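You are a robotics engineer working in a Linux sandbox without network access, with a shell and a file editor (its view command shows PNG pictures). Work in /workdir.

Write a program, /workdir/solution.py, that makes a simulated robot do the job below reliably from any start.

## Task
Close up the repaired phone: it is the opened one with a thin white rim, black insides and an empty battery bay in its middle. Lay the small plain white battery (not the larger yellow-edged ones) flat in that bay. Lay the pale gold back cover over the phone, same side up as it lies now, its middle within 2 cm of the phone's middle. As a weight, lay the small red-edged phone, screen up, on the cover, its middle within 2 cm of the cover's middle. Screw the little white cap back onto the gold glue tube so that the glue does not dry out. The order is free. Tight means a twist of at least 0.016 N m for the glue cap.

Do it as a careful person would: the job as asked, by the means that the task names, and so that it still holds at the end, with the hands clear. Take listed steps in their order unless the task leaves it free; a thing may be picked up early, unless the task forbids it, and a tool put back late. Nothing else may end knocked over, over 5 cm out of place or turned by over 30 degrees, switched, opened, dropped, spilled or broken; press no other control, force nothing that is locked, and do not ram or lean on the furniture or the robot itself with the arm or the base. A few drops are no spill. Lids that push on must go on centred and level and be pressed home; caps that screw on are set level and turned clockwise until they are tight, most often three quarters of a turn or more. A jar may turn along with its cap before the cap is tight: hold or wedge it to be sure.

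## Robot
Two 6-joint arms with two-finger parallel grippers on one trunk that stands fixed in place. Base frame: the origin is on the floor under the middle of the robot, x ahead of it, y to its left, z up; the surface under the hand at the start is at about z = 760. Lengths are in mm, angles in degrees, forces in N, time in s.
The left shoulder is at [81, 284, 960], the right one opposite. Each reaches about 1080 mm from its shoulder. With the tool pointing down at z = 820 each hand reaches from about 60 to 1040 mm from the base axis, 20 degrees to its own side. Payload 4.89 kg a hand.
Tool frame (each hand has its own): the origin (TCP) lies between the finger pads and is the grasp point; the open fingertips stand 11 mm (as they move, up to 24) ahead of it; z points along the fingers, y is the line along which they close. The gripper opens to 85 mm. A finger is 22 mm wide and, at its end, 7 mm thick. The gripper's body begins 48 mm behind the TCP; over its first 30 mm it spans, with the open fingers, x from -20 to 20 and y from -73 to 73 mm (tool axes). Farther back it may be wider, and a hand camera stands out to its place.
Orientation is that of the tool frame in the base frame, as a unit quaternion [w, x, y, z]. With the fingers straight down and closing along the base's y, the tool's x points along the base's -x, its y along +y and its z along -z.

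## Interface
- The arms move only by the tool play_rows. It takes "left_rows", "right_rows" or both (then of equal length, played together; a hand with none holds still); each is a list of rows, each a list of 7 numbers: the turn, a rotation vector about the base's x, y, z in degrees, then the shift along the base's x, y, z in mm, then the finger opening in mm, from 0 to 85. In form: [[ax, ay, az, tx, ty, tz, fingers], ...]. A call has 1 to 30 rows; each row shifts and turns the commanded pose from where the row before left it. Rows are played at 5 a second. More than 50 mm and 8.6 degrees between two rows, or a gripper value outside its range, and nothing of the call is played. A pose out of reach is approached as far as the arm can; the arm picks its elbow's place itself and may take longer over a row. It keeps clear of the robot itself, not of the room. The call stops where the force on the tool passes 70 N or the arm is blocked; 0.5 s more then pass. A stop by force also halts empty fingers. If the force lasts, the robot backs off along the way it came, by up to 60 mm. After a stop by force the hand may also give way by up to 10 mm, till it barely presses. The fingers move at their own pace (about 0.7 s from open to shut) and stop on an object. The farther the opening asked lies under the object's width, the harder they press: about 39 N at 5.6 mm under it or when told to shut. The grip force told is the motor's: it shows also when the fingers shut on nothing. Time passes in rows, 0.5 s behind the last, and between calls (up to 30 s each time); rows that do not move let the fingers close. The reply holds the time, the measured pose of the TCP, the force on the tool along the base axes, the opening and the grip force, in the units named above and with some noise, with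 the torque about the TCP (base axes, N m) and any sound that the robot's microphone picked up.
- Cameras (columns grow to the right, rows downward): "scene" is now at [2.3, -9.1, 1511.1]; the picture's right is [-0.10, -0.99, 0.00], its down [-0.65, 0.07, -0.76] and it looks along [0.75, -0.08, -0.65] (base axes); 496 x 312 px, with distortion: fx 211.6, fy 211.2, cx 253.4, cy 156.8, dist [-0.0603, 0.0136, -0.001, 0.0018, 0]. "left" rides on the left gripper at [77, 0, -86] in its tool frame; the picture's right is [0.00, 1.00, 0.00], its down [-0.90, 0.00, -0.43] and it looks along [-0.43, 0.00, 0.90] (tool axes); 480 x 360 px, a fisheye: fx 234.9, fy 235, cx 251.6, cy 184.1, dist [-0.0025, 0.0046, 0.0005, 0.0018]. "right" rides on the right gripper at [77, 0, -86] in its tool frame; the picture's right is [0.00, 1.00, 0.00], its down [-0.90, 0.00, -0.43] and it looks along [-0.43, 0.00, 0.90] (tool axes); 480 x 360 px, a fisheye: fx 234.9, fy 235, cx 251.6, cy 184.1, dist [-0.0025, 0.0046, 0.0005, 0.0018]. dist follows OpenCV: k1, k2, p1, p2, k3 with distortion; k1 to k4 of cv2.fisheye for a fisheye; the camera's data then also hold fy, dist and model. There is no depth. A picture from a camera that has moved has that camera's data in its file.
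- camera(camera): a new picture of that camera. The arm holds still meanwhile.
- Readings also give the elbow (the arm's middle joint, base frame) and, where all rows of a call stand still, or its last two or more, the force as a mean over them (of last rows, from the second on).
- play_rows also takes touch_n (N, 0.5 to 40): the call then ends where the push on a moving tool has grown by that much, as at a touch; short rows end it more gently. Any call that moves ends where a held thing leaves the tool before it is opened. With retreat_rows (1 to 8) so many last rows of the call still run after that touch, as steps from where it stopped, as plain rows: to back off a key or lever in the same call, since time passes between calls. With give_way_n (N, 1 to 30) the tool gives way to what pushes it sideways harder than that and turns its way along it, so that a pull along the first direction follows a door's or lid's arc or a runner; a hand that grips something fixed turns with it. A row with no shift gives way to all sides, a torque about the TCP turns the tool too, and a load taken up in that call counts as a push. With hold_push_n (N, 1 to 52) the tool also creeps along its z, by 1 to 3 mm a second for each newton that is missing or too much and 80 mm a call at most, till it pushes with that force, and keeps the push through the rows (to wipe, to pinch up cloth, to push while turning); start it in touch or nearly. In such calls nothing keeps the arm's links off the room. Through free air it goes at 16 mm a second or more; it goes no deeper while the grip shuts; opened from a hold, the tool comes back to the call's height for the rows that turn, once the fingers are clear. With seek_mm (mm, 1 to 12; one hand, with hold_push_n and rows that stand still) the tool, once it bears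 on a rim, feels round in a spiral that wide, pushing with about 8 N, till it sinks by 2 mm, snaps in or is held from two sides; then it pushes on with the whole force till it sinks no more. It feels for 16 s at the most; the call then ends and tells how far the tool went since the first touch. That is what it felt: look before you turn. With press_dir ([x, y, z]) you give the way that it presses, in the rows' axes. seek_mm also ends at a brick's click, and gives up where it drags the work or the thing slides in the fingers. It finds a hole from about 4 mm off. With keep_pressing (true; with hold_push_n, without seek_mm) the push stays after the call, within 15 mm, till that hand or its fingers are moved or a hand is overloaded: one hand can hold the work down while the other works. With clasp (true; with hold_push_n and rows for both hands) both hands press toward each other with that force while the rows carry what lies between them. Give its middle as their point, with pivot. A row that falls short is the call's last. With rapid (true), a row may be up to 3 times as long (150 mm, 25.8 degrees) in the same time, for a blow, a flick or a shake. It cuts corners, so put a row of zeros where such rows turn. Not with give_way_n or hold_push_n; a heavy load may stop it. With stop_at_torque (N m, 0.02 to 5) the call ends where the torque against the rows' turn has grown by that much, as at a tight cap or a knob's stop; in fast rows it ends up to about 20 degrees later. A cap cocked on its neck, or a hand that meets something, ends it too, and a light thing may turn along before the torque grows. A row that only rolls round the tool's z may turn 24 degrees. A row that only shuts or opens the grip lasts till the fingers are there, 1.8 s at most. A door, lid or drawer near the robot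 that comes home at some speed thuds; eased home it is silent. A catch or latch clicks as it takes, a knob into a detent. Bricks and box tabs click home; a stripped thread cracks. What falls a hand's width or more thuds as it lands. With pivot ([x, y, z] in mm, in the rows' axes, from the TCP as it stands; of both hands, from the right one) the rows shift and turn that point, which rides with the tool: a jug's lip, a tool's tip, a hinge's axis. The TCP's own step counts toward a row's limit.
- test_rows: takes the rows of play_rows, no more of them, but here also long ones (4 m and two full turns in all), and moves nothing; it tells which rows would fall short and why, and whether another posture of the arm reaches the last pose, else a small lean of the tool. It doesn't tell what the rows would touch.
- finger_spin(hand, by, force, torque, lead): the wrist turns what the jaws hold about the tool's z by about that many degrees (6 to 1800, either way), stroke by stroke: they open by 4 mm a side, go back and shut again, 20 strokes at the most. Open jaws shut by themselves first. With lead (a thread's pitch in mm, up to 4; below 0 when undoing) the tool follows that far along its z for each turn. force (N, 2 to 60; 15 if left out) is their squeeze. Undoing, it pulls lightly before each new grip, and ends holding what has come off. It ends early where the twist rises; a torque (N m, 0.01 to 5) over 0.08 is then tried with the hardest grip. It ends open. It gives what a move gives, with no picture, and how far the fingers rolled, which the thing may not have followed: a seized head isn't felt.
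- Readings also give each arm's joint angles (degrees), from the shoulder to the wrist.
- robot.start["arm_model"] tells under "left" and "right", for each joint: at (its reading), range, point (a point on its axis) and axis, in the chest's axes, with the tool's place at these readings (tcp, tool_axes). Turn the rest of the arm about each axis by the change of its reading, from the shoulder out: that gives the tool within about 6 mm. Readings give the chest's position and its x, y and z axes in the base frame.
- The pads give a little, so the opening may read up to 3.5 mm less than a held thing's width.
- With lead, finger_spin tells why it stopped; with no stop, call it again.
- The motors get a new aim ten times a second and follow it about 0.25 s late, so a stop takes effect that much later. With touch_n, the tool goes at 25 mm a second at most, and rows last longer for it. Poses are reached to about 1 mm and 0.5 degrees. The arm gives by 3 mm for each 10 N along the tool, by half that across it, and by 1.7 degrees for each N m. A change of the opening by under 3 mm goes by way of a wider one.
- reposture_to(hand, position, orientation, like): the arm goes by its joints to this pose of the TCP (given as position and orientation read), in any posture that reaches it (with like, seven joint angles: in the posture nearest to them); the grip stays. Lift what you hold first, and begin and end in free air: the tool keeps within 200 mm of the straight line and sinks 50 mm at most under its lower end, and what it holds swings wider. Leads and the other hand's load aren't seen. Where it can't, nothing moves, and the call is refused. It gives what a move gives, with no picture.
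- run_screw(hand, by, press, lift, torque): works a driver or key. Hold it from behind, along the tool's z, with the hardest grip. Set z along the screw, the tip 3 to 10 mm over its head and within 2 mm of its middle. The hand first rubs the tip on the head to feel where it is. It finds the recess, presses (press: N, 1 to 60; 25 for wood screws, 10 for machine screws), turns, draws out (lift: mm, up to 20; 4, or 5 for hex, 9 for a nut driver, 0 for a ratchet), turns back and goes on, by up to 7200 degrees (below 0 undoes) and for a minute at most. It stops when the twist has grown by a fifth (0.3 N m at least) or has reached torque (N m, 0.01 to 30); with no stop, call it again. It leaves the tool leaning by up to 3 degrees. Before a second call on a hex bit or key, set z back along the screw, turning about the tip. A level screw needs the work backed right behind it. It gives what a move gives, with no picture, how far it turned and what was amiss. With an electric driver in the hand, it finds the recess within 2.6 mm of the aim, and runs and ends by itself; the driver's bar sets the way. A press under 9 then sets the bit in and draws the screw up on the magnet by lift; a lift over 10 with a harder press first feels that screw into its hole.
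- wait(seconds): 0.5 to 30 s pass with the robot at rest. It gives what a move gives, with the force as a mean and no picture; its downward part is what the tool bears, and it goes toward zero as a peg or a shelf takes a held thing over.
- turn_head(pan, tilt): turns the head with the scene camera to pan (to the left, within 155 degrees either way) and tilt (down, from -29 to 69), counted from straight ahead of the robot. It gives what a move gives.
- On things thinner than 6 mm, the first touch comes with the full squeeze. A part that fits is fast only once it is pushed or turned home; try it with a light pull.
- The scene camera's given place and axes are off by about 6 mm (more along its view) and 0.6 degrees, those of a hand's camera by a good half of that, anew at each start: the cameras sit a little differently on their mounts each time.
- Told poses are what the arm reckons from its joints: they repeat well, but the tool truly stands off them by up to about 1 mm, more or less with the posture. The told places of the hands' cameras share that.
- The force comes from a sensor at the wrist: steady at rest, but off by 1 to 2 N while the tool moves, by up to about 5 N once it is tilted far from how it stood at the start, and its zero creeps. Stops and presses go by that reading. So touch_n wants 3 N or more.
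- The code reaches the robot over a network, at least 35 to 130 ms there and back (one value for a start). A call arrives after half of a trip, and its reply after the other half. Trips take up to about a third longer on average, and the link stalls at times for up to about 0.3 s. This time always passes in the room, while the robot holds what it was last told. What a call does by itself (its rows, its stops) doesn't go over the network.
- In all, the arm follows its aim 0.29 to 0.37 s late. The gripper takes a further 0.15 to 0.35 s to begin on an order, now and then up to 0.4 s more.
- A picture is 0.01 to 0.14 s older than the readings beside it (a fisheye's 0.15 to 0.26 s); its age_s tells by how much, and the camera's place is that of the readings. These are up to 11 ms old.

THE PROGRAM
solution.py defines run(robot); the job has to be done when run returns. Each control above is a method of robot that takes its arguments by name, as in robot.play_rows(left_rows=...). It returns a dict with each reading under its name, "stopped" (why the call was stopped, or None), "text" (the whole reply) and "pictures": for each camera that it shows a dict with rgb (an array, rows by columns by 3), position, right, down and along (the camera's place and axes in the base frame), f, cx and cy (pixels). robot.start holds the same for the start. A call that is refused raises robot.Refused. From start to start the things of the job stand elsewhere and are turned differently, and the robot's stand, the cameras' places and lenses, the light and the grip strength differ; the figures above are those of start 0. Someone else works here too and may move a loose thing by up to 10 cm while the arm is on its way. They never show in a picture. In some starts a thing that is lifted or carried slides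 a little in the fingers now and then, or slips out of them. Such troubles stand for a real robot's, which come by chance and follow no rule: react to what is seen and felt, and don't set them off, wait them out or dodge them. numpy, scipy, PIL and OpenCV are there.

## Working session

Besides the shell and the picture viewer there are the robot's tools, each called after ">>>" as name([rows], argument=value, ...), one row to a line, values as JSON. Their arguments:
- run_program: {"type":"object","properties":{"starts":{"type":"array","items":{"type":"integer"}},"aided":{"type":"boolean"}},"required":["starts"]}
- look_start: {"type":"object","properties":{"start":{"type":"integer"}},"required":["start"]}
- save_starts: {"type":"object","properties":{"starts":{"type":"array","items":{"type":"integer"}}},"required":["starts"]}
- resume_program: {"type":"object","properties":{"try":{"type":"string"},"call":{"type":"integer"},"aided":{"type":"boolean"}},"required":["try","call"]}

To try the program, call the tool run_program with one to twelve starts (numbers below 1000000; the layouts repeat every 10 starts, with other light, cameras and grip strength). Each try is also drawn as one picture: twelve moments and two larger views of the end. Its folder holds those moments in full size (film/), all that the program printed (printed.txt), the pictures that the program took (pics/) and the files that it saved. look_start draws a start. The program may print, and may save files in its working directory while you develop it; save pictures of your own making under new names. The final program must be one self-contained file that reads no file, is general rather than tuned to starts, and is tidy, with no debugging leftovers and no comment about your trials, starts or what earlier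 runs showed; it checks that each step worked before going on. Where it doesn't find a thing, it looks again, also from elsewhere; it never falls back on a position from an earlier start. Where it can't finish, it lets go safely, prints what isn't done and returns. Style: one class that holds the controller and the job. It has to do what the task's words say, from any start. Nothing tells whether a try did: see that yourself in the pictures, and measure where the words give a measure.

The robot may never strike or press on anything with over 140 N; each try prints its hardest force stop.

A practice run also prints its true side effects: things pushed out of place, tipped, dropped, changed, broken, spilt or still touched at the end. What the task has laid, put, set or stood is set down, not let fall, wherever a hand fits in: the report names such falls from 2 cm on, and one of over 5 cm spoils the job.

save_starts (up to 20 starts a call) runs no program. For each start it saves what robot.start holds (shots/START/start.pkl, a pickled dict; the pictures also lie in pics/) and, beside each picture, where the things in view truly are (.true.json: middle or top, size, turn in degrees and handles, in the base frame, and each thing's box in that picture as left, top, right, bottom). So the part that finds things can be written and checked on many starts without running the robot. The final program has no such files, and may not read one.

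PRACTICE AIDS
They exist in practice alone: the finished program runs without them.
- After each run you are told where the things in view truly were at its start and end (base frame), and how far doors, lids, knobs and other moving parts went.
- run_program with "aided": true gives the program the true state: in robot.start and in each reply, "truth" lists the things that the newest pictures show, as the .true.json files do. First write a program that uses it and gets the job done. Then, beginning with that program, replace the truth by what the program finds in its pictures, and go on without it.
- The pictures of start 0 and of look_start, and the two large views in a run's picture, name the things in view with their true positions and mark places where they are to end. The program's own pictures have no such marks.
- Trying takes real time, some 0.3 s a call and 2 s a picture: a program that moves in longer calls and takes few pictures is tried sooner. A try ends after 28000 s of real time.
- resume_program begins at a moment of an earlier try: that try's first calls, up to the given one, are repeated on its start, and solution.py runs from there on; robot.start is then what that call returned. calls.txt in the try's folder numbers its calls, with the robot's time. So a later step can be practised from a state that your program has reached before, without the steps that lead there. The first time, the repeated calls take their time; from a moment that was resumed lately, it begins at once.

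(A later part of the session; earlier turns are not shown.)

```bash
cd /workdir && sed -n 1,520p src/p2.py
```

```text
# ------------------------------------------------------------------------------ arms and grasps

SIDES = {'left': 1, 'right': -1}
OTHER = {'left': 'right', 'right': 'left'}

# spare: the reach that is left; swing and roll: the first and last joints' angles; bulges: the
# places where the forearm, wrist and hand stand out the most.
Arm = namedtuple('Arm', 'spare swing roll bulges')


def yaw_of(tool):
    return heading(tool[:3, 1]) - 90.0


def arm_at(hand, tool):
    """How an arm stands at a tool pose."""
    side, shoulder = SIDES[hand], np.array([60.0, 420.0 * SIDES[hand], 960.0])
    wrist = tool[:3, 3] - 242 * tool[:3, 2] - shoulder
    swing = heading(wrist) + side * np.degrees(np.arcsin(134 / max(134, np.hypot(*wrist[:2]))))
    ahead, across = pose(yaw=swing)[:3, :2].T
    link = unit(np.cross(tool[:3, 2], across))
    forearm = wrist - 100 * link
    bulges = np.vstack([shoulder + forearm + 127 * side * across, shoulder + wrist,
                        apply(tool, [(50, 0, -86), (0, 15, -60), (0, -15, -60)])])
    spare = 817 - np.hypot(forearm @ ahead, forearm[2])
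    return Arm(spare, swing, heading(-link @ tool[:3, :3]), bulges)


def spin_between(hand, start, goal):
    """The change of yaw between two tool poses, the way round that the wrist's range allows."""
    before, after = arm_at(hand, start), arm_at(hand, goal)
    rough = after.swing + after.roll - before.swing - before.roll
    return rough + wrap(yaw_of(goal) - yaw_of(start) - rough)


def poses_between(hand, start, goal, step):
    """The tool poses, one row apart, that lead straight from one pose to another."""
    leans = [Rotation.from_matrix((pose(yaw=-yaw_of(tool)) @ tool)[:3, :3]) for tool in (start, goal)]
    spin, bend = spin_between(hand, start, goal), (leans[1] * leans[0].inv()).as_rotvec(degrees=True)
    shift = goal[:3, 3] - start[:3, 3]
    count = int(max(np.linalg.norm(shift) / step, (abs(spin) + np.linalg.norm(bend)) / 8)) + 1
    lean = nudge(np.r_[0, 0, 0, leans[0].as_rotvec(degrees=True)])
    return [pose(start[:3, 3] + share * shift, yaw_of(start) + share * spin)
            @ nudge(np.r_[0, 0, 0, share * bend]) @ lean for share in np.linspace(0, 1, count + 1)]


def row_between(start, goal):
    turn = Rotation.from_matrix(goal[:3, :3] @ start[:3, :3].T).as_rotvec(degrees=True)
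    return np.r_[turn, goal[:3, 3] - start[:3, 3]]


def raised(frame, height):
    return shifted(frame, UP * max(0.0, height - frame[2, 3]))


def corners(thing, frame):
    return apply(frame, [np.multiply(thing.size, (x, y, z))
                         for x in (-0.5, 0.5) for y in (-0.5, 0.5) for z in (0, 1)])


def filling(thing, frame, margin):
    """A grid of points through a thing that keeps a margin from its sides."""
    shares = np.linspace(-0.5, 0.5, 9)
    size = np.subtract(thing.size, (2 * margin, 2 * margin, 0))
    return apply(frame, np.array(list(product(shares, shares, (0, 1)))) * size)


def top_at(thing, frame, points):
    """The height of a thing's top over or under some points; 0 where they are over 2 mm beside it."""
    back = np.linalg.inv(frame)
    start, down = apply(back, points), 1e-9 - back[:3, 2]
    bounds = np.add(thing.size, (4, 4, 0)) * np.array([[(-0.5, -0.5, 0)], [(0.5, 0.5, 1)]])
    near, far = np.sort((bounds - start) / down, axis=0)
    depth = near.max(axis=1)
    middle, half, deep = thing.hollow
    inside = (np.abs(start[:, :2] + depth[:, None] * down[:2] - middle) < np.subtract(half, 2)).all(axis=1)
    return np.where(depth < far.min(axis=1), points[:, 2] - depth - deep * inside, 0.0)


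def steadied(frame):
    """A pose, made level if its tilt is too slight for the cameras to tell."""
    return levelled(frame) if tilt(frame) < 5 else frame


def finger_sweep(tool, grasp):
    """Points that the fingers' ends pass over while they shut."""
    return apply(tool, [(x, side * y, fingertip(grasp.width)) for x in (-11, 0, 11) for side in (-1, 1)
                        for y in np.linspace(grasp.width / 2, grasp.opening / 2 + 8, 6)])


# tool: the hand's pose in the thing's frame; width: the thing's there; opening and shut: what the
# fingers are told before and after; tips: how high they end over the surface; play: how much higher
# they would still hold; cost: less is better.
Grasp = namedtuple('Grasp', 'tool width opening shut tips play cost')


def pinches(yaws, places, leans, width, gaps, shut, tips, play, cost=0.0):
    """Grasps from above, at places along a thing. The first place, lean and gap are the best."""
    found = []
    for yaw, place, lean, gap in product(yaws, places, leans, gaps):
        along = place * (-1 if yaw == 180 else 1) - 7 * np.sign(lean)  # a leaning finger grips with a corner
        end = downward((along, 0, tips + 11 * abs(np.sin(np.radians(lean)))), pitch=lean)
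        found.append(Grasp(pose(yaw=yaw) @ end @ pose(-UP * fingertip(width)), width, width + gap, shut, tips,
                           play, cost + abs(place - places[0]) / 2 + abs(lean) + (gaps[0] - gap) / 2))
    return found


def grasps(thing, frame):
    """The ways to take hold of a thing that rests at a pose."""
    leans = (0, 15, -15, 25, -25)
    if thing is BATTERY:
        return (pinches((0, 180), (0, -9, 9, -18, 18), leans, 58, (16, 8), 50, 0.3, 2.5)
                + pinches((90, -90), (0, -9, 9, -18, 18), leans, 64, (16, 8), 56, 0.3, 2.5, cost=6))
    if thing is COVER:
        return pinches((0, 180), (0, -12, 12, -24, 24, -40, 40), leans, 73, (12, 7), 65, 0.8, 3.5)
    if thing is RED_PHONE:  # its power key is on one side, 20 mm ahead of the middle
        return pinches((0, 180), (-4, -12, -20, -28), leans, 62, (16, 8), 54, 2.0, 6.5)
    from_rest = np.linalg.inv(lie_of(thing, frame)[0])
    if thing is TUBE:
        found = pinches((180,), (10,), (0,), 22, (24, 14), 17, 0.5, 8.0)
    elif tilt(frame) < 45:
        found = pinches(range(0, 360, 30), (0,), (0,), 10, (26, 14), 6, 7.0, 8.0)
    else:  # a lying cap is taken aslant, so that it can be stood up with the hand aslant the other way
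        found = [grasp for yaws, lean, cost in (((0,), 55, 0), ((0, 180), 0, 60))
                 for grasp in pinches(yaws, (2.5 if lean else -3,), (lean,), 10, (26, 14), 6, 0.5, 4.0, cost)]
    return [grasp._replace(tool=from_rest @ grasp.tool) for grasp in found]


# -------------------------------------------------------------------------------------- the job

class Trouble(Exception):
    """A step did not work. The job goes on from what the cameras show afterwards."""


class Slip(Trouble):
    """Something has slipped out of the fingers."""


Hold = namedtuple('Hold', 'thing inside grasp')  # inside: the thing's pose in the tool frame

THINGS = {thing.name: thing for thing in (OPENED_PHONE, BATTERY, COVER, RED_PHONE, TUBE, CAP)}
SEATS = {BATTERY.name: (OPENED_PHONE, pose((*OPENED_PHONE.hollow[0], 4))),  # on what and where it belongs
         COVER.name: (OPENED_PHONE, pose((0, 0, 7.5))),
         RED_PHONE.name: (COVER, pose((0, 0, 1)))}
FINGERTIPS = Thing('fingertips', (22, 56, 0), [], None)
NECK = pose((30, 0, 9), pitch=90)  # the closed cap in the tube's frame
MIDDLE = {'left': (620, 220), 'right': (620, -80)}  # of each hand's part of the table
BETWEEN = (590, 0)  # where both hands get at a thing from any side
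SWEEP = {'left': ((560, 140), (860, 140), (880, 350), (560, 350)),
         'right': ((560, -220), (800, -220), (780, -40), (560, -40))}
MAT = 12.0  # the work mat's thickness
HOVER = 72.0  # the height of an empty hand's way over the table
SURE, LIKELY = 0.6, 0.45  # scores at which a thing counts as found at once, and for want of better


class Job:
    """Finds the things with the hand cameras, stacks the phone's parts and caps the glue tube."""

    def __init__(self, robot):
        self.robot = robot
        self.readings = dict(robot.start)
        self.grip = {hand: 85.0 for hand in SIDES}
        self.mount = {hand: np.eye(4) for hand in SIDES}
        self.held, self.parked = {}, set()
        self.table = 760.0
        self.curtain = self.table_edge = self.mat_edge = None
        self.margin = 72.0  # what the arms' bulges keep from the curtain
        self.overview = []  # the latest pictures from high up
        self.closeups, self.aim = [], None  # pictures from close by since the last move, and of which spot
        self.places = {}  # where each thing that is not held was last, by name; later ones may lie on top
        self.known = set()  # names of the things that were seen from close by
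        self.fallen = []  # things that have slipped and have not been seen since
        self.missed = {}  # tool poses at which a thing could not be grasped, by name
        self.pushed = set()  # the sides from which the battery was pushed toward its bay
        self.tube_home = None
        self.battery_in = self.cap_tight = False

    # ----- moving

    def tool(self, hand):
        w, x, y, z = self.readings[hand + '_orientation']
        out = pose(self.readings[hand + '_position'])
        out[:3, :3] = Rotation.from_quat((x, y, z, w)).as_matrix()
        return out

    def held_pose(self, hand):
        return self.tool(hand) @ self.held[hand].inside

    def clearance(self, hand, tool):
        """How much more room than it needs an arm has to the curtain."""
        if self.curtain is None:
            return np.inf
        return -apply(np.linalg.inv(self.curtain), arm_at(hand, tool).bulges)[:, 0].max() - self.margin

    def reaches(self, hand, *tools):
        arms = [arm_at(hand, tool) for tool in tools]
        return (all(6 < arm.spare < 580 and abs(arm.roll) < 170 for arm in arms)
                and all(arm.bulges[:2, 2].min() > self.table + 80 for arm in arms)
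                and all(self.clearance(hand, tool) > 0 for tool in tools))

    def drawn_in(self, hand, tool):
        """A tool pose, drawn toward the middle of the hand's part of the table till the arm has room."""
        way = np.r_[MIDDLE[hand] - tool[:2, 3], 0.0]
        tools = [shifted(tool, share * way) for share in np.linspace(0, 1, 16)]
        return next((tool for tool in tools if self.reaches(hand, tool)), tools[-1])

    def call(self, control, **arguments):
        """Use one of the robot's controls and see that nothing was lost. Gives why it stopped."""
        try:
            self.readings.update(control(**arguments))
        except self.robot.Refused as refusal:
            raise Trouble(f'a move was refused: {refusal}') from None
        stopped = self.readings['stopped'] or ''
        if 'left the tool' in stopped:
            self.readings.update(self.robot.wait(seconds=1.5))
        lost = [hand for hand, hold in self.held.items()
                if self.readings[hand + '_opening'] < (hold.grasp.width + hold.grasp.shut) / 2]
        for hand in lost:
            frame, thing = self.held_pose(hand), self.held.pop(hand).thing
            self.places[thing.name] = pose((*frame[:2, 3], self.table), heading(frame[:3, 0]))
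            self.fallen.append(thing)
        if lost:
            raise Slip(f'the {self.fallen[-1].name} slipped out of the fingers')
        if 'left the tool' in stopped:
            raise Slip('something slid in the fingers')
        return stopped

    def play(self, hand, steps, **options):
        rows = [[*map(float, step), float(self.grip[hand])] for step in steps]
        self.parked.discard(hand)
        self.closeups = []
        for i in range(0, len(rows), 30):
            stopped = self.call(self.robot.play_rows, **{hand + '_rows': rows[i:i + 30]}, **options)
            if stopped:
                return stopped
        return ''

    def move(self, hand, *goals, step=40.0, within=3.0):
        """Go through free air by way of these tool poses, and come to rest at the last."""
        def miss(goal):
            error = relative(goal, self.tool(hand))
            turn = np.degrees(Rotation.from_matrix(error[:3, :3]).magnitude())
            return max(np.linalg.norm(error[:3, 3]), turn)

        for rest in (1, 2, 3):
            if max(map(miss, goals)) < within:
                return
            way = [self.tool(hand), *goals]
            way[1:] = [tool for a, b in zip(way, way[1:]) for tool in poses_between(hand, a, b, step)[1:]]
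            stopped = self.play(hand, [*map(row_between, way, way[1:])] + [np.zeros(6)] * rest)
            if 'blocked' in stopped and self.clearance(hand, self.tool(hand)) < 20:
                self.margin += 15
            if stopped:
                raise Trouble(f'the {hand} hand was stopped: {stopped}')
            goals = goals[-1:]
        if miss(goals[0]) > 3.0:
            raise Trouble(f'the {hand} hand cannot get to its pose')

    def cross(self, hand, goal, height):
        """Go up to a height, across, and down to the goal, with a bend where the curtain is near."""
        ends = raised(self.tool(hand), height), raised(goal, height)
        lack = -min(self.clearance(hand, tool) for tool in poses_between(hand, *ends, 40))
        bend = [shifted(tool, -1.5 * lack * self.curtain[:3, 0]) for tool in ends] if lack > 2 else []
        self.move(hand, ends[0], *bend, ends[1], goal)

    def travel(self, hand, goal, height=None):
        """Go to a pose at a safe height, with the other hand out of the way."""
        if OTHER[hand] not in self.held:
            self.park(OTHER[hand])
        self.cross(hand, goal, self.table + HOVER if height is None else height)

    def park(self, hand):
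        if hand not in self.parked:
            self.move(hand, raised(self.tool(hand), self.table + HOVER))
            self.grip[hand] = 85.0
            self.cross(hand, self.drawn_in(hand, downward((520, 400 * SIDES[hand], self.table + 260))), 0)
            self.parked.add(hand)

    def fingers(self, hand, opening):
        self.grip[hand] = opening
        self.play(hand, [np.zeros(6)] * 3)

    def lower(self, hand, depth, normal=UP):
        """Go slowly down till the hand touches something. Tells whether it did."""
        count = int(abs(depth) / 1.2) + 1
        return bool(self.play(hand, [(0, 0, 0, *-normal * depth / count)] * count, touch_n=3))

    # ----- what lies where

    def others(self, thing, above=True, below=True):
        """The things that may lie above or below this one, with their poses."""
        names = list(self.places)
        index = names.index(thing.name) if thing.name in names else len(names)
        return [(THINGS[name], self.places[name]) for name in names[:index] * below + names[index + 1:] * above]

    def covers(self, thing):
        return self.others(thing, below=False)

    def ground(self, points, things):
        """The height of the table, the mat or the highest of some (thing, pose) at each of the points."""
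        on_mat = apply(np.linalg.inv(self.mat_edge), points)[:, 0] > 0
        return np.max([self.table + MAT * on_mat] + [top_at(*placed, points) for placed in things], axis=0)

    def support(self, thing, frame):
        """The height at which a thing would lie flat at about this pose."""
        return self.ground(filling(thing, frame, 5), self.others(thing, above=False)).max()

    def lies_on(self, thing, base):
        """Whether one thing lay at least partly on another when they were seen last."""
        return any(upper is thing and top_at(base, self.places[base.name], filling(thing, frame, 2)).any()
                   for upper, frame in self.covers(base))

    def free_spots(self, thing, near):
        """Poses for a thing at a spot of the cloth where it has room, turned every way."""
        taken = np.vstack([filling(*placed, 0) for placed in self.others(thing)] + [np.zeros(3)])[:, :2]
        need = np.hypot(*thing.size[:2]) / 2 + 55
        best = max(product(self.table_edge[0, 3] + np.arange(110, 291, 30), range(-220, 201, 35)),
                   key=lambda spot: min(need, np.linalg.norm(taken - spot, axis=1).min())
                   - 0.05 * np.linalg.norm(np.subtract(spot, near[:2])))
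        return [pose((*best, self.table), yaw) for yaw in range(0, 360, 45)]

    # ----- seeing

    def view(self, hand):
        picture = self.robot.camera(camera=hand)['pictures'][hand]
        view = make_view(picture, self.tool(hand), self.readings[hand + '_opening'])
        return view._replace(eye=view.eye @ self.mount[hand])

    def view_from(self, hand, tool):
        self.travel(hand, self.drawn_in(hand, tool))
        return self.view(hand)

    def view_of(self, hand, spot, distance, yaw, pitch):
        """A picture with a spot in its middle; at a pitch of 25 the camera looks straight down."""
        turn = downward((0, 0, 0), yaw, pitch)
        return self.view_from(hand, shifted(turn, spot - apply(turn, CAMERA_AT + distance * CAMERA_ALONG)))

    def calibrate(self, hand):
        """Find how a hand's camera truly sits, and the table's height. Gives the pictures as taken."""
        views, spot = [], np.array([*MIDDLE[hand], self.table])
        self.mount[hand] = np.eye(4)
        for turn in (0, 40):
            views += [self.view_of(hand, spot, distance, yaw + turn, pitch) for distance, yaw, pitch in
                      ((260, 80, 0), (260, 0, 0), (260, 0, 25), (260, -80, 0), (200, -40, -10))]
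            mount, level, agreed = calibrate(views, spot, self.table, 10.0)
            if agreed >= 60:
                self.mount[hand], self.table = mount, level
                self.overview += [view._replace(eye=view.eye @ mount) for view in views]
                return views
        raise Trouble(f'the {hand} camera could not be calibrated')

    def find_borders(self):
        """Find the work mat, the curtain on the left and the table's near edge: the red cloth ends there."""
        spot, borders = np.array([*MIDDLE['left'], self.table]), [None] * 3
        for x, height, yaw in ((-120, 300, 0), (-160, 380, 20), (-60, 380, -20), (-120, 240, 0)):
            view = self.view_from('left', downward(spot + (x, 20, height), yaw))
            borders = [cloth_border(view, spot, 90 * i) if border is None else border
                       for i, border in enumerate(borders)]
            if all(border is not None for border in borders):
                self.mat_edge, self.curtain, self.table_edge = borders
                return
        raise Trouble("the cloth's borders were not found")

    def feel_table(self, hand):
        """The table's height as the fingertips feel it at a free spot."""
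        spot = self.free_spots(FINGERTIPS, MIDDLE[hand])[0][:3, 3]
        self.grip[hand] = 40.0
        self.travel(hand, downward(spot + UP * (fingertip(40) + 24)))
        if not self.lower(hand, 34):
            raise Trouble('the table was not felt')
        return self.tool(hand)[2, 3] - fingertip(40)

    def sweep(self, hand, yaw=0.0):
        """Take pictures of this hand's part of the table."""
        self.overview += [self.view_from(hand, downward((x, y, self.table + 170), yaw)) for x, y in SWEEP[hand]]

    def levels(self, thing):
        """The heights at which a thing may rest, the likeliest first."""
        if thing is OPENED_PHONE:
            return self.table + MAT, self.table
        return self.table, self.table + MAT + 5

    def candidates(self, thing, views, levels):
        """Likely poses of a thing in pictures from high up, the best first."""
        found, ranked, best = [], [], []
        for view, level in product(views, levels):
            centre = on_level(view, view.lens[1] - (0, 40), self.table)
            found += [(score, guess, view) for score, guess in search(view, thing, level, centre, 200, 2)
                      if in_sight(view, corners(thing, guess)).all()]
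        for score, guess, view in sorted(found, key=SCORE, reverse=True)[:16]:
            frame, met = fit([view], thing, guess, FLAT)
            colours = [zone_score(v, thing, frame) for v in views if in_sight(v, corners(thing, frame)).all()]
            ranked.append((score * met * np.mean(colours or 0.0), frame))
        for score, frame in sorted(ranked, key=SCORE, reverse=True):
            if score > 0.2 and all(apart(frame, other) > 30 for other in best):
                best.append(frame)
        return best[:3]

    def look_closely(self, spot, turn):
        """Two pictures of a spot from close by, with the hand turned by about `turn` from now."""
        if self.closeups and not turn and np.linalg.norm(spot - self.aim) < 25:
            return self.closeups
        options, views = [], []
        for hand, yaw, pitch in product(SIDES, range(0, 360, 20), (0, -25)):
            tools = [downward(spot, yaw, pitch) @ pose((x, y, -HOVER)) for x, y in ((-45, 30), (-20, -30))]
            if self.reaches(hand, *tools):
                crosses = SIDES[hand] * (spot[1] + 115) < 0
                spin = abs(spin_between(hand, self.tool(hand), tools[0]))
                options.append((abs(spin - turn) + 400 * crosses + 10 * abs(pitch), hand, tools))
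        if options:
            _, hand, tools = min(options, key=SCORE)
            self.travel(hand, tools[0])
            self.grip[hand] = 85.0
            for tool in tools:
                self.move(hand, tool)
                views.append(self.view(hand))
        self.closeups, self.aim = views, spot
        return views

    def inspect(self, thing, guess):
        """Look for a thing from close by, if need be twice. Gives a score and its pose.

        A thing that was seen before is the likelier the nearer it is to where it was.
        """
        best = 0.0, guess
        for turn in (0, 100):
            views = self.look_closely(np.r_[guess[:2, 3], max(self.table, corners(thing, guess)[:, 2].min())], turn)
            if not views:
                break
            score, frame = recognise(views, thing, guess, self.levels(thing),
                                     lambda frame: self.support(thing, frame), self.covers(thing))
            if thing.name in self.known:
                score += np.interp(apart(frame, self.places[thing.name]), (4, 8, 130, 200), (0.15, 0, 0, -0.1))
            best = max(best, (min(score, SURE) if apart(frame, guess) > 30 else score, frame), key=SCORE)
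            if best[0] > SURE:
                break
            guess = frame if score > 0.3 else guess
        return best

    def guesses(self, thing):
        """Places to look at for a thing, lot by lot: where it was, round about there, all over the table."""
        if thing.name in self.places:
            last = self.places[thing.name]
            yield [last]
            hand, spot = 'left' if last[1, 3] > -115 else 'right', np.r_[last[:2, 3], self.table]
            views = [self.view_of(hand, spot, 260, yaw, 10) for yaw in (-45, 45)]
            yield self.candidates(thing, views, self.levels(thing))
        for yaw in (40, -40):
            self.overview = []
            for hand in SIDES:
                self.sweep(hand, yaw)
            yield self.candidates(thing, self.overview, self.levels(thing))

    def find(self, thing):
        best = 0.0, None
        for lot, guesses in enumerate(self.guesses(thing)):
            for guess in guesses:
                if best[0] <= SURE:
                    best = max(best, self.inspect(thing, guess), key=SCORE)
            if best[0] > (LIKELY if lot else SURE):
                self.places[thing.name] = best[1]
                self.known.add(thing.name)
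                return best[1]
        raise Trouble(f'the {thing.name} was not found')

    def survey(self):
        """Calibrate the cameras by sight and touch, and see roughly where the things are."""
        self.overview, views, levels = [], {}, []
        for hand in SIDES:
            views[hand] = self.calibrate(hand)
            if hand == 'left':
                self.find_borders()
            self.sweep(hand)
        for thing in THINGS.values():
            for frame in self.candidates(thing, self.overview, self.levels(thing)[:1])[:1]:
                self.places[thing.name] = frame
        for hand in reversed(SIDES):
            level = self.feel_table(hand)
            if abs(level - self.table) < 3.5:
                self.mount[hand] = calibrate(views[hand], MIDDLE[hand], level, 0.0)[0]
                levels.append(level)
        self.table = float(np.mean(levels or self.table))
        return True

    # ----- taking and laying things

    def least_rise(self, thing, take, grasp):
        """How far above a planned grasp the hand has to be for the shutting fingers to clear everything."""
        points = finger_sweep(take, grasp)
        return float(np.max(self.ground(points, self.others(thing)) - points[:, 2])) + 0.3

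    def grasp_cost(self, thing, frame, grasp):
        """A grasp is the worse where the fingers lack depth, stand at unlike heights or missed before."""
        take = frame @ grasp.tool
        rise = max(0.0, self.least_rise(thing, take, grasp))
        misses = sum(np.exp(-apart(take, tool) / 15) * abs(take[:3, 1] @ tool[:3, 1])
                     for tool in self.missed.get(thing.name, ()))
        return grasp.cost + 50 * rise / grasp.play + 100 * abs(take[2, 1]) + 40 * misses

    def plan(self, thing, frame, goals, hands=tuple(SIDES)):
        """The best hand, grasp and goal to bring a thing from its pose to one of the goals, or None."""
        best, least, frame = None, np.inf, steadied(frame)
        costed = [(self.grasp_cost(thing, frame, grasp), grasp) for grasp in grasps(thing, frame)]
        for (cost, grasp), hand, goal in product(sorted(costed, key=SCORE), hands, goals):
            if cost >= least:
                break
            take, lay = frame @ grasp.tool, goal @ grasp.tool
            if self.reaches(hand, take, lay, *(raised(tool, self.table + HOVER) for tool in (take, lay))):
                cost += (abs(spin_between(hand, take, lay)) + abs(arm_at(hand, take).roll)) / 50
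                cost += apart(take, self.tool(hand)) / 100 + max(0.0, 8 - self.clearance(hand, take))
                if cost < least:
                    best, least = (hand, grasp, goal), cost
        return best

    def feel_down(self, hand, thing, frame, grasp):
        """Bring the open fingers down beside a thing, feeling for what it rests on.

        Gives the tool pose at which to shut them, and how much higher than planned that is.
```

```bash
cd /workdir && sed -n 520,1200p src/p2.py
```

```text
        Gives the tool pose at which to shut them, and how much higher than planned that is.
        """
        take, normal = frame @ grasp.tool, (frame @ np.linalg.inv(lie_of(thing, frame)[0]))[:3, 2]
        dip = grasp.tips - take[:3, 2] @ normal * (fingertip(grasp.width) - fingertip(grasp.opening))
        least = self.least_rise(thing, take, grasp)
        above = shifted(take, normal * (max(least, np.ptp(corners(thing, frame) @ normal)) + 7))
        self.travel(hand, raised(above, self.table + HOVER))
        self.grip[hand] = grasp.opening
        self.move(hand, above, step=20, within=0.7)
        touched = self.lower(hand, (self.tool(hand) - take)[:3, 3] @ normal + dip + 3.5, normal)
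        felt = (self.tool(hand) - take)[:3, 3] @ normal + dip
        rise = max(felt, -1.5) if touched and felt > least - 2.5 else max(least, -2.0 * (normal[2] < 0.99))
        return shifted(take, normal * rise), rise

    def pick(self, hand, thing, frame, grasp):
        """Take hold of a thing, after a last look at whether it still lies between the fingers."""
        take, rise = self.feel_down(hand, thing, steadied(frame), grasp)
        self.move(hand, take, within=0.5)
        seen, met = fit_about([self.view(hand)], thing, frame, (4, 4, 0.5, 0.5, 0.5, 3), 7, self.covers(thing))
        self.missed.setdefault(thing.name, []).append(take)
        if met < 0.4 or apart(seen, frame) > 4:
            raise Trouble(f'the {thing.name} is not where it was')
        if rise > grasp.play:
            raise Trouble(f'the fingers cannot get down beside the {thing.name}')
        self.move(hand, shifted(take, (*(seen - frame)[:2, 3], 0)), within=0.7)
        self.fingers(hand, grasp.shut)
        if abs(self.readings[hand + '_opening'] - grasp.width) > (grasp.width - grasp.shut) / 2:
            self.fingers(hand, grasp.opening)
            raise Trouble(f'the fingers missed the {thing.name}')
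        inside = relative(self.tool(hand), steadied(seen))
        inside[1, 3] = np.linalg.inv(grasp.tool)[1, 3]  # shutting centres it between the fingers
        self.held[hand] = Hold(thing, inside, grasp)
        del self.places[thing.name], self.missed[thing.name]

    def carry(self, hand, goal):
        """Bring a held thing to a pose, keeping it just over the other things."""
        thing, inside, _ = self.held[hand]
        tool = goal @ np.linalg.inv(inside)
        tops = [corners(*placed)[:, 2].max() for placed in self.others(thing)]
        hang = max(end[2, 3] - corners(thing, end @ inside)[:, 2].min() for end in (self.tool(hand), tool))
        self.travel(hand, tool, max(tops + [self.table + 21]) + 12 + hang)

    def check_hold(self, hand):
        """Measure how a held thing sits in the fingers. Gives the picture."""
        hold, view = self.held[hand], self.view(hand)
        if hold.thing is not CAP:
            lengthwise = abs(hold.inside[1, 1]) > 0.5
            slack = (4, 1, 3, 1, 4, 1) if lengthwise else (1, 4, 3, 4, 1, 1)
            frame, met = fit_about([view], hold.thing, self.held_pose(hand), slack, 7)
            if met < 0.4:
                raise Trouble(f'the {hold.thing.name} does not sit well in the fingers')
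            self.held[hand] = hold._replace(inside=relative(view.tool, frame))
        return view

    def set_down(self, hand, goal):
        """Lower a held thing onto its goal till it touches, let go of it and lift the hand off."""
        thing, inside, grasp = self.held[hand]
        tool = goal @ np.linalg.inv(inside)
        self.move(hand, raised(tool, self.tool(hand)[2, 3]), shifted(tool, UP * 9), step=15, within=0.5)
        if not self.lower(hand, 19):
            self.lower(hand, MAT + 10)
        self.places[thing.name] = self.held_pose(hand)
        del self.held[hand]
        self.fingers(hand, min(85, grasp.width + 10))
        self.move(hand, shifted(self.tool(hand), UP * 25), step=10)

    def bring(self, thing, goals, base=None):
        """Take a thing and lay it at one of the goals, or else where it can be taken anew from any side."""
        frame = self.places[thing.name]
        plan = self.plan(thing, frame, goals)
        if plan is None:
            rest = lie_of(thing, frame)[0]
            plan, base = self.plan(thing, frame, [spot @ rest for spot in self.free_spots(thing, BETWEEN)]), None
        if plan is None:
            raise Trouble(f'the {thing.name} is out of reach')
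        hand, grasp, goal = plan
        self.pick(hand, thing, frame, grasp)
        self.lay(hand, goal, base)

    def lay(self, hand, goal, base=None):
        """Carry a held thing to its goal and set it down; `base` is the thing that it is to lie on."""
        thing = self.held[hand].thing
        aside = 55 if thing is COVER and base is not None else 0  # from right above it hides the phone
        self.carry(hand, shifted(goal, (0, aside, 14)))
        view = self.check_hold(hand)
        if base is not None:
            before, covers = self.places[base.name], self.covers(base) + [(thing, self.held_pose(hand))]
            now, met = fit([view], base, before, (2, 2, 0.3, 0.3, 0.3, 1), covers, reach=3.0)
            if met < 0.35:
                raise Trouble(f'the {base.name} is not where it was')
            self.places[base.name] = now
            goal = levelled(now) @ relative(levelled(before), goal)
        self.set_down(hand, goal)

    def let_go(self):
        """Lay down whatever is held and lift the hands clear."""
        if apart(self.tool('left'), self.tool('right')) < 170:
            self.withdraw(min(SIDES, key=lambda hand: self.tool(hand)[2, 2]))
        for hand in sorted(self.held, key=lambda hand: self.held[hand].thing is TUBE):
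            thing, inside, _ = self.held[hand]
            if thing is TUBE:
                self.lay_tube(hand)
                continue
            tools = [spot @ lie_of(thing, self.held_pose(hand))[0] @ np.linalg.inv(inside)
                     for spot in self.free_spots(thing, self.tool(hand)[:3, 3])]
            tool = min(tools, key=lambda tool: abs(spin_between(hand, self.tool(hand), tool))
                       + 360 * (not self.reaches(hand, tool)))
            self.carry(hand, shifted(tool @ inside, UP * 14))
            self.set_down(hand, tool @ inside)
        for hand in SIDES:
            self.move(hand, raised(self.tool(hand), self.table + HOVER))

    # ----- the phone

    def seat(self, thing):
        base, frame = SEATS[thing.name]
        return levelled(self.places[base.name]) @ frame

    def seated(self, thing):
        """Whether the cover or the red phone was well in its place when it was seen last."""
        error = relative(self.seat(thing), self.places[thing.name])
        askew = abs(wrap(2 * heading(error[:3, 0]))) / 2
        return np.linalg.norm(error[:2, 3]) < 10 and abs(error[2, 3]) < 7 and askew < 10 and tilt(error) < 7

    def stack_up(self, thing):
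        goals = [self.seat(thing) @ pose(yaw=yaw) for yaw in ((0,) if thing is BATTERY else (0, 180))]
        self.bring(thing, goals, SEATS[thing.name][0])

    def set_aside(self, thing):
        self.bring(thing, self.free_spots(thing, self.places[thing.name][:3, 3]))

    def push_battery(self, side, wall, overhang, across):
        """With one finger just over the phone, push the battery off the rim on one side of its bay."""
        outward = self.seat(BATTERY) @ pose(yaw=side)
        height = OPENED_PHONE.hollow[2] + 1.5 + fingertip(85)
        ways = [[outward @ downward((x - 85 / 2, across, height), yaw) for x in (wall + overhang + 5, wall - 1.5)]
                for yaw in (90, -90)]
        options = [(abs(spin_between(hand, self.tool(hand), way[0])) + 400 * (hand == 'right'), hand, way)
                   for hand, way in product(SIDES, ways)
                   if self.reaches(hand, *way, raised(way[0], self.table + HOVER))]
        self.pushed.add(side)
        if not options:
            raise Trouble('the battery bay is out of reach')
        _, hand, (start, end) = min(options, key=SCORE)
        self.travel(hand, raised(start, self.table + HOVER))
        self.grip[hand] = 85.0
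        self.move(hand, shifted(start, UP * 12), step=20, within=0.7)
        rise = self.tool(hand)[2, 3] - start[2, 3] + 1.2 if self.lower(hand, 15) else 0.0
        if rise > 2.5:
            raise Trouble('the finger cannot get down beside the battery')
        self.move(hand, shifted(start, UP * rise), within=0.5)
        self.move(hand, shifted(end, UP * rise), step=2.0, within=0.7)
        self.move(hand, shifted(end, UP * 25), step=10)

    def fit_battery(self):
        """Check that the battery lies flat in its bay, or work toward that. Tells whether it did."""
        self.find(OPENED_PHONE)
        error = relative(self.seat(BATTERY), self.find(BATTERY))
        askew = abs(heading(error[:3, 0]))
        if np.abs(error[:2, 3]).max() > 26 or askew > 25 or tilt(error) > 9:
            self.pushed.clear()
            self.stack_up(BATTERY)
            return False
        sides = []
        for side, wall in zip((0, 90, 180, 270), OPENED_PHONE.hollow[1] * 2):
            points = corners(BATTERY, pose(yaw=-side) @ error)
            reach, across = points[points[:, 0].argmax(), :2]
            across = np.interp(askew, (2, 5), (points[:, 1].mean(), 0.55 * across))
            sides.append((reach - wall - (1.3 if side in self.pushed else -0.3), side, wall, reach - wall, across))
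        if max(sides)[0] < 0:
            return True
        self.push_battery(*max(sides)[1:])
        return False

    def close_phone(self):
        """Check the stack and mend its lowest fault. Tells whether there was none."""
        if self.lies_on(RED_PHONE, COVER) or self.lies_on(RED_PHONE, OPENED_PHONE):
            self.find(RED_PHONE)
            score, frame = self.inspect(COVER, self.places[COVER.name]) if self.battery_in else (0, None)
            if score > LIKELY:
                self.places[COVER.name] = frame
            if score <= LIKELY or not self.seated(COVER):
                self.set_aside(RED_PHONE)
            elif self.seated(RED_PHONE):
                return True
            else:
                self.stack_up(RED_PHONE)
        elif self.lies_on(COVER, OPENED_PHONE):
            self.find(COVER)
            if not self.battery_in:
                self.set_aside(COVER)
            elif self.seated(COVER):
                self.find(RED_PHONE)
                self.stack_up(RED_PHONE)
            else:
                self.stack_up(COVER)
        else:
            self.battery_in = False
            self.battery_in = self.fit_battery()
            if self.battery_in:
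                self.find(COVER)
                self.stack_up(COVER)
        return False

    # ----- the glue

    def stand_tube(self, hand):
        """Hold the tube upright, well inside the table, with the hand pointing back toward the robot."""
        at, yaw = np.array([self.table_edge[0, 3] + 175, 50 * SIDES[hand], self.table + 100]), 50 * SIDES[hand]
        self.carry(hand, downward(at - UP * 55, yaw) @ self.held[hand].inside)
        self.check_hold(hand)
        tool = downward(at, yaw, 90)
        axis = (tool @ self.held[hand].inside)[:3, 0]
        tool[:3, :3] = Rotation.from_rotvec(np.cross(axis, UP)).as_matrix() @ tool[:3, :3]
        self.move(hand, tool)
        self.check_hold(hand)

    def lay_tube(self, hand):
        """Lay the held tube back where it came from."""
        tool = self.tool(hand)
        if tool[2, 2] > -0.8:
            self.move(hand, downward((*tool[:2, 3], self.table + 55), yaw_of(tool)))
        goal = self.tube_home @ lie_of(TUBE, self.held_pose(hand))[0]
        self.carry(hand, shifted(goal, UP * 14))
        self.set_down(hand, goal)

    def withdraw(self, hand):
        """Lift a hand off the upright tube and take it aside."""
        if hand not in self.held:
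            self.fingers(hand, 30)
        above = raised(self.tool(hand), self.table + 195)
        self.move(hand, above, step=15)
        self.move(hand, downward((540, 280 * SIDES[hand], above[2, 3]), yaw_of(above)))

    def find_neck(self, hand, holder, yaw):
        """Where the rim of the closed cap belongs on the upright tube, seen from above."""
        guess, views = pose((self.held_pose(holder) @ NECK)[:3, 3]), []
        above = downward(guess[:3, 3] + UP * 58, yaw)
        self.move(hand, downward((*self.tool(hand)[:2, 3], above[2, 3]), yaw))
        for x in (-70, -40):
            self.move(hand, above @ pose((x, 0, 0)))
            views.append(self.view(hand))
        tip = NOZZLE if hand in self.held else CAP
        neck, met = fit_about(views, tip, guess, (4, 4, 1, 0.3, 0.3, 0.3), 4)
        if met < 0.4:
            raise Trouble(f'the {tip.name} was not found on the upright tube')
        return pose(neck[:3, 3])

    def seat_cap(self, hand, closed):
        """Lower the held cap over the nozzle. If it stands on the needle, try a little to the side."""
        for offset in ((0, 0), (2, 0), (-2, 0), (0, 2), (0, -2), (4, 0), (-4, 0)):
            self.move(hand, shifted(closed @ pose((*offset, 0)), UP * 26), step=15, within=0.4)
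            if self.lower(hand, 32) and self.tool(hand)[2, 3] < closed[2, 3] + 9:
                return
            self.move(hand, raised(self.tool(hand), closed[2, 3] + 26), step=10)
        raise Trouble('the cap does not go onto the neck')

    def grip_cap(self, hand, closed):
        """Take hold of the cap that sits on the upright tube."""
        self.grip[hand] = 30.0
        self.move(hand, shifted(closed, UP * 26), step=15, within=0.4)
        if self.lower(hand, 24):
            raise Trouble('the fingers cannot get down beside the glue cap')
        self.fingers(hand, 6)
        if self.readings[hand + '_opening'] < 8:
            raise Trouble('the fingers missed the glue cap')

    def tighten(self, hand):
        """Start the cap on its thread, then turn it till it holds against the twist twice in a row."""
        self.play(hand, [(0, 0, -8, 0, 0, 0)] * 23, hold_push_n=2.5)
        self.held.pop(hand, None)
        self.places[CAP.name] = self.tube_home @ NECK
        for _ in range(5):
            stopped = self.call(self.robot.finger_spin, hand=hand, by=540, force=15, torque=0.05, lead=1)
            if 'twist' in stopped and abs(self.readings['fingers rolled']) < 15:
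                self.cap_tight = True
                return
        raise Trouble('the cap does not get tight')

    def turn_tube(self, hand, holder):
        """Turn the upright tube half round by its cap, so that its label is on top when it lies again."""
        self.fingers(hand, 6)
        tube, grasp = self.held_pose(holder), self.held.pop(holder).grasp
        self.held[hand] = Hold(TUBE, relative(self.tool(hand), tube), grasp._replace(width=10, shut=6))
        self.fingers(holder, grasp.opening)
        self.move(hand, self.tool(hand) @ pose(yaw=180), within=1.0)
        self.fingers(holder, grasp.shut)
        self.held[holder] = Hold(TUBE, relative(self.tool(holder), self.held_pose(hand)), grasp)
        del self.held[hand]

    def screw_on(self, hand, holder, on_back):
        """With the tube upright in one hand, close it with the other."""
        yaw = yaw_of(self.tool(holder)) + 130
        neck = self.find_neck(hand, holder, yaw)
        if hand in self.held:
            closed = downward((0, 0, 0), yaw)
            self.seat_cap(hand, shifted(closed, (neck - closed @ self.held[hand].inside)[:3, 3]))
        else:
            self.grip_cap(hand, neck @ pose(yaw=yaw) @ grasps(CAP, neck)[0].tool)
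        if not self.cap_tight:
            self.tighten(hand)
        if on_back:
            self.turn_tube(hand, holder)
        self.withdraw(hand)

    def close_glue(self):
        """Check that the tube is closed and lies as it did, or work toward that. Tells whether it did."""
        tube = self.find(TUBE)
        on_back = tilt(tube) > 90
        home = pose((*tube[:2, 3], self.table), heading(tube[:3, 0])) if self.tube_home is None else self.tube_home
        goals = [home @ lie_of(TUBE, tube)[0]]
        if self.cap_tight and not on_back:
            if apart(tube, home) < 20 and angle_between(tube[:3, 0], home[:3, 0]) < 18:
                return True
            self.bring(TUBE, goals)
            return False
        plan = self.plan(TUBE, tube, goals, ['left']) or self.plan(TUBE, tube, goals, ['right'])
        if plan is None:
            self.tube_home = home
            self.bring(TUBE, goals)
            return False
        holder, hand = plan[0], OTHER[plan[0]]
        capped = self.cap_tight or apart(self.find(CAP), tube @ NECK) < 9
        if not capped and not self.take_cap(hand):
            return False
        self.pick(holder, TUBE, tube, plan[1])
        self.tube_home = home
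        self.stand_tube(holder)
        self.screw_on(hand, holder, on_back)
        self.lay_tube(holder)
        return False

    def take_cap(self, hand):
        """Take the cap and hold it ready, or first stand it where this hand can. Tells whether it is held."""
        cap, x = self.places[CAP.name], self.table_edge[0, 3] + 200
        ready = [pose((x, 260 * SIDES[hand], self.table + 33), yaw) for yaw in range(0, 360, 30)]
        plan = self.plan(CAP, cap, ready, [hand]) if tilt(cap) < 45 else None
        if plan is None:
            self.bring(CAP, self.free_spots(CAP, BETWEEN if tilt(cap) < 45 else cap[:3, 3]))
            return False
        self.pick(hand, CAP, cap, plan[1])
        self.carry(hand, plan[2])
        return True

    # ----- all of it

    def rest(self):
        for hand in SIDES:
            self.park(hand)
        return True

    def recover(self):
        for _ in range(6):
            try:
                return self.let_go()
            except Trouble as trouble:
                print(f'While letting go, {trouble}.')

    def achieve(self, step):
        """Repeat a step, each time with empty hands, till it tells that its aim is met."""
        troubles = Counter()
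        for _ in range(60):
            try:
                if self.held:
                    self.let_go()
                while self.fallen:
                    self.find(self.fallen.pop())
                if step():
                    return True
            except Trouble as trouble:
                print(f'{str(trouble).capitalize()}.')
                self.recover()
                troubles[str(trouble)] += not isinstance(trouble, Slip)
                if troubles[str(trouble)] == 5:
                    break
        return False

    def run(self):
        stacked = capped = False
        if self.achieve(self.survey):
            stacked = self.achieve(self.close_phone)
            capped = self.achieve(self.close_glue)
            stacked = self.achieve(self.close_phone)
        self.achieve(self.rest)
        undone = ['closing and weighting the phone'] * (not stacked) + ['capping the glue tube'] * (not capped)
        print(f'Not done: {"; ".join(undone)}.' if undone else 'All done.')


def run(robot):
    Job(robot).run()
```

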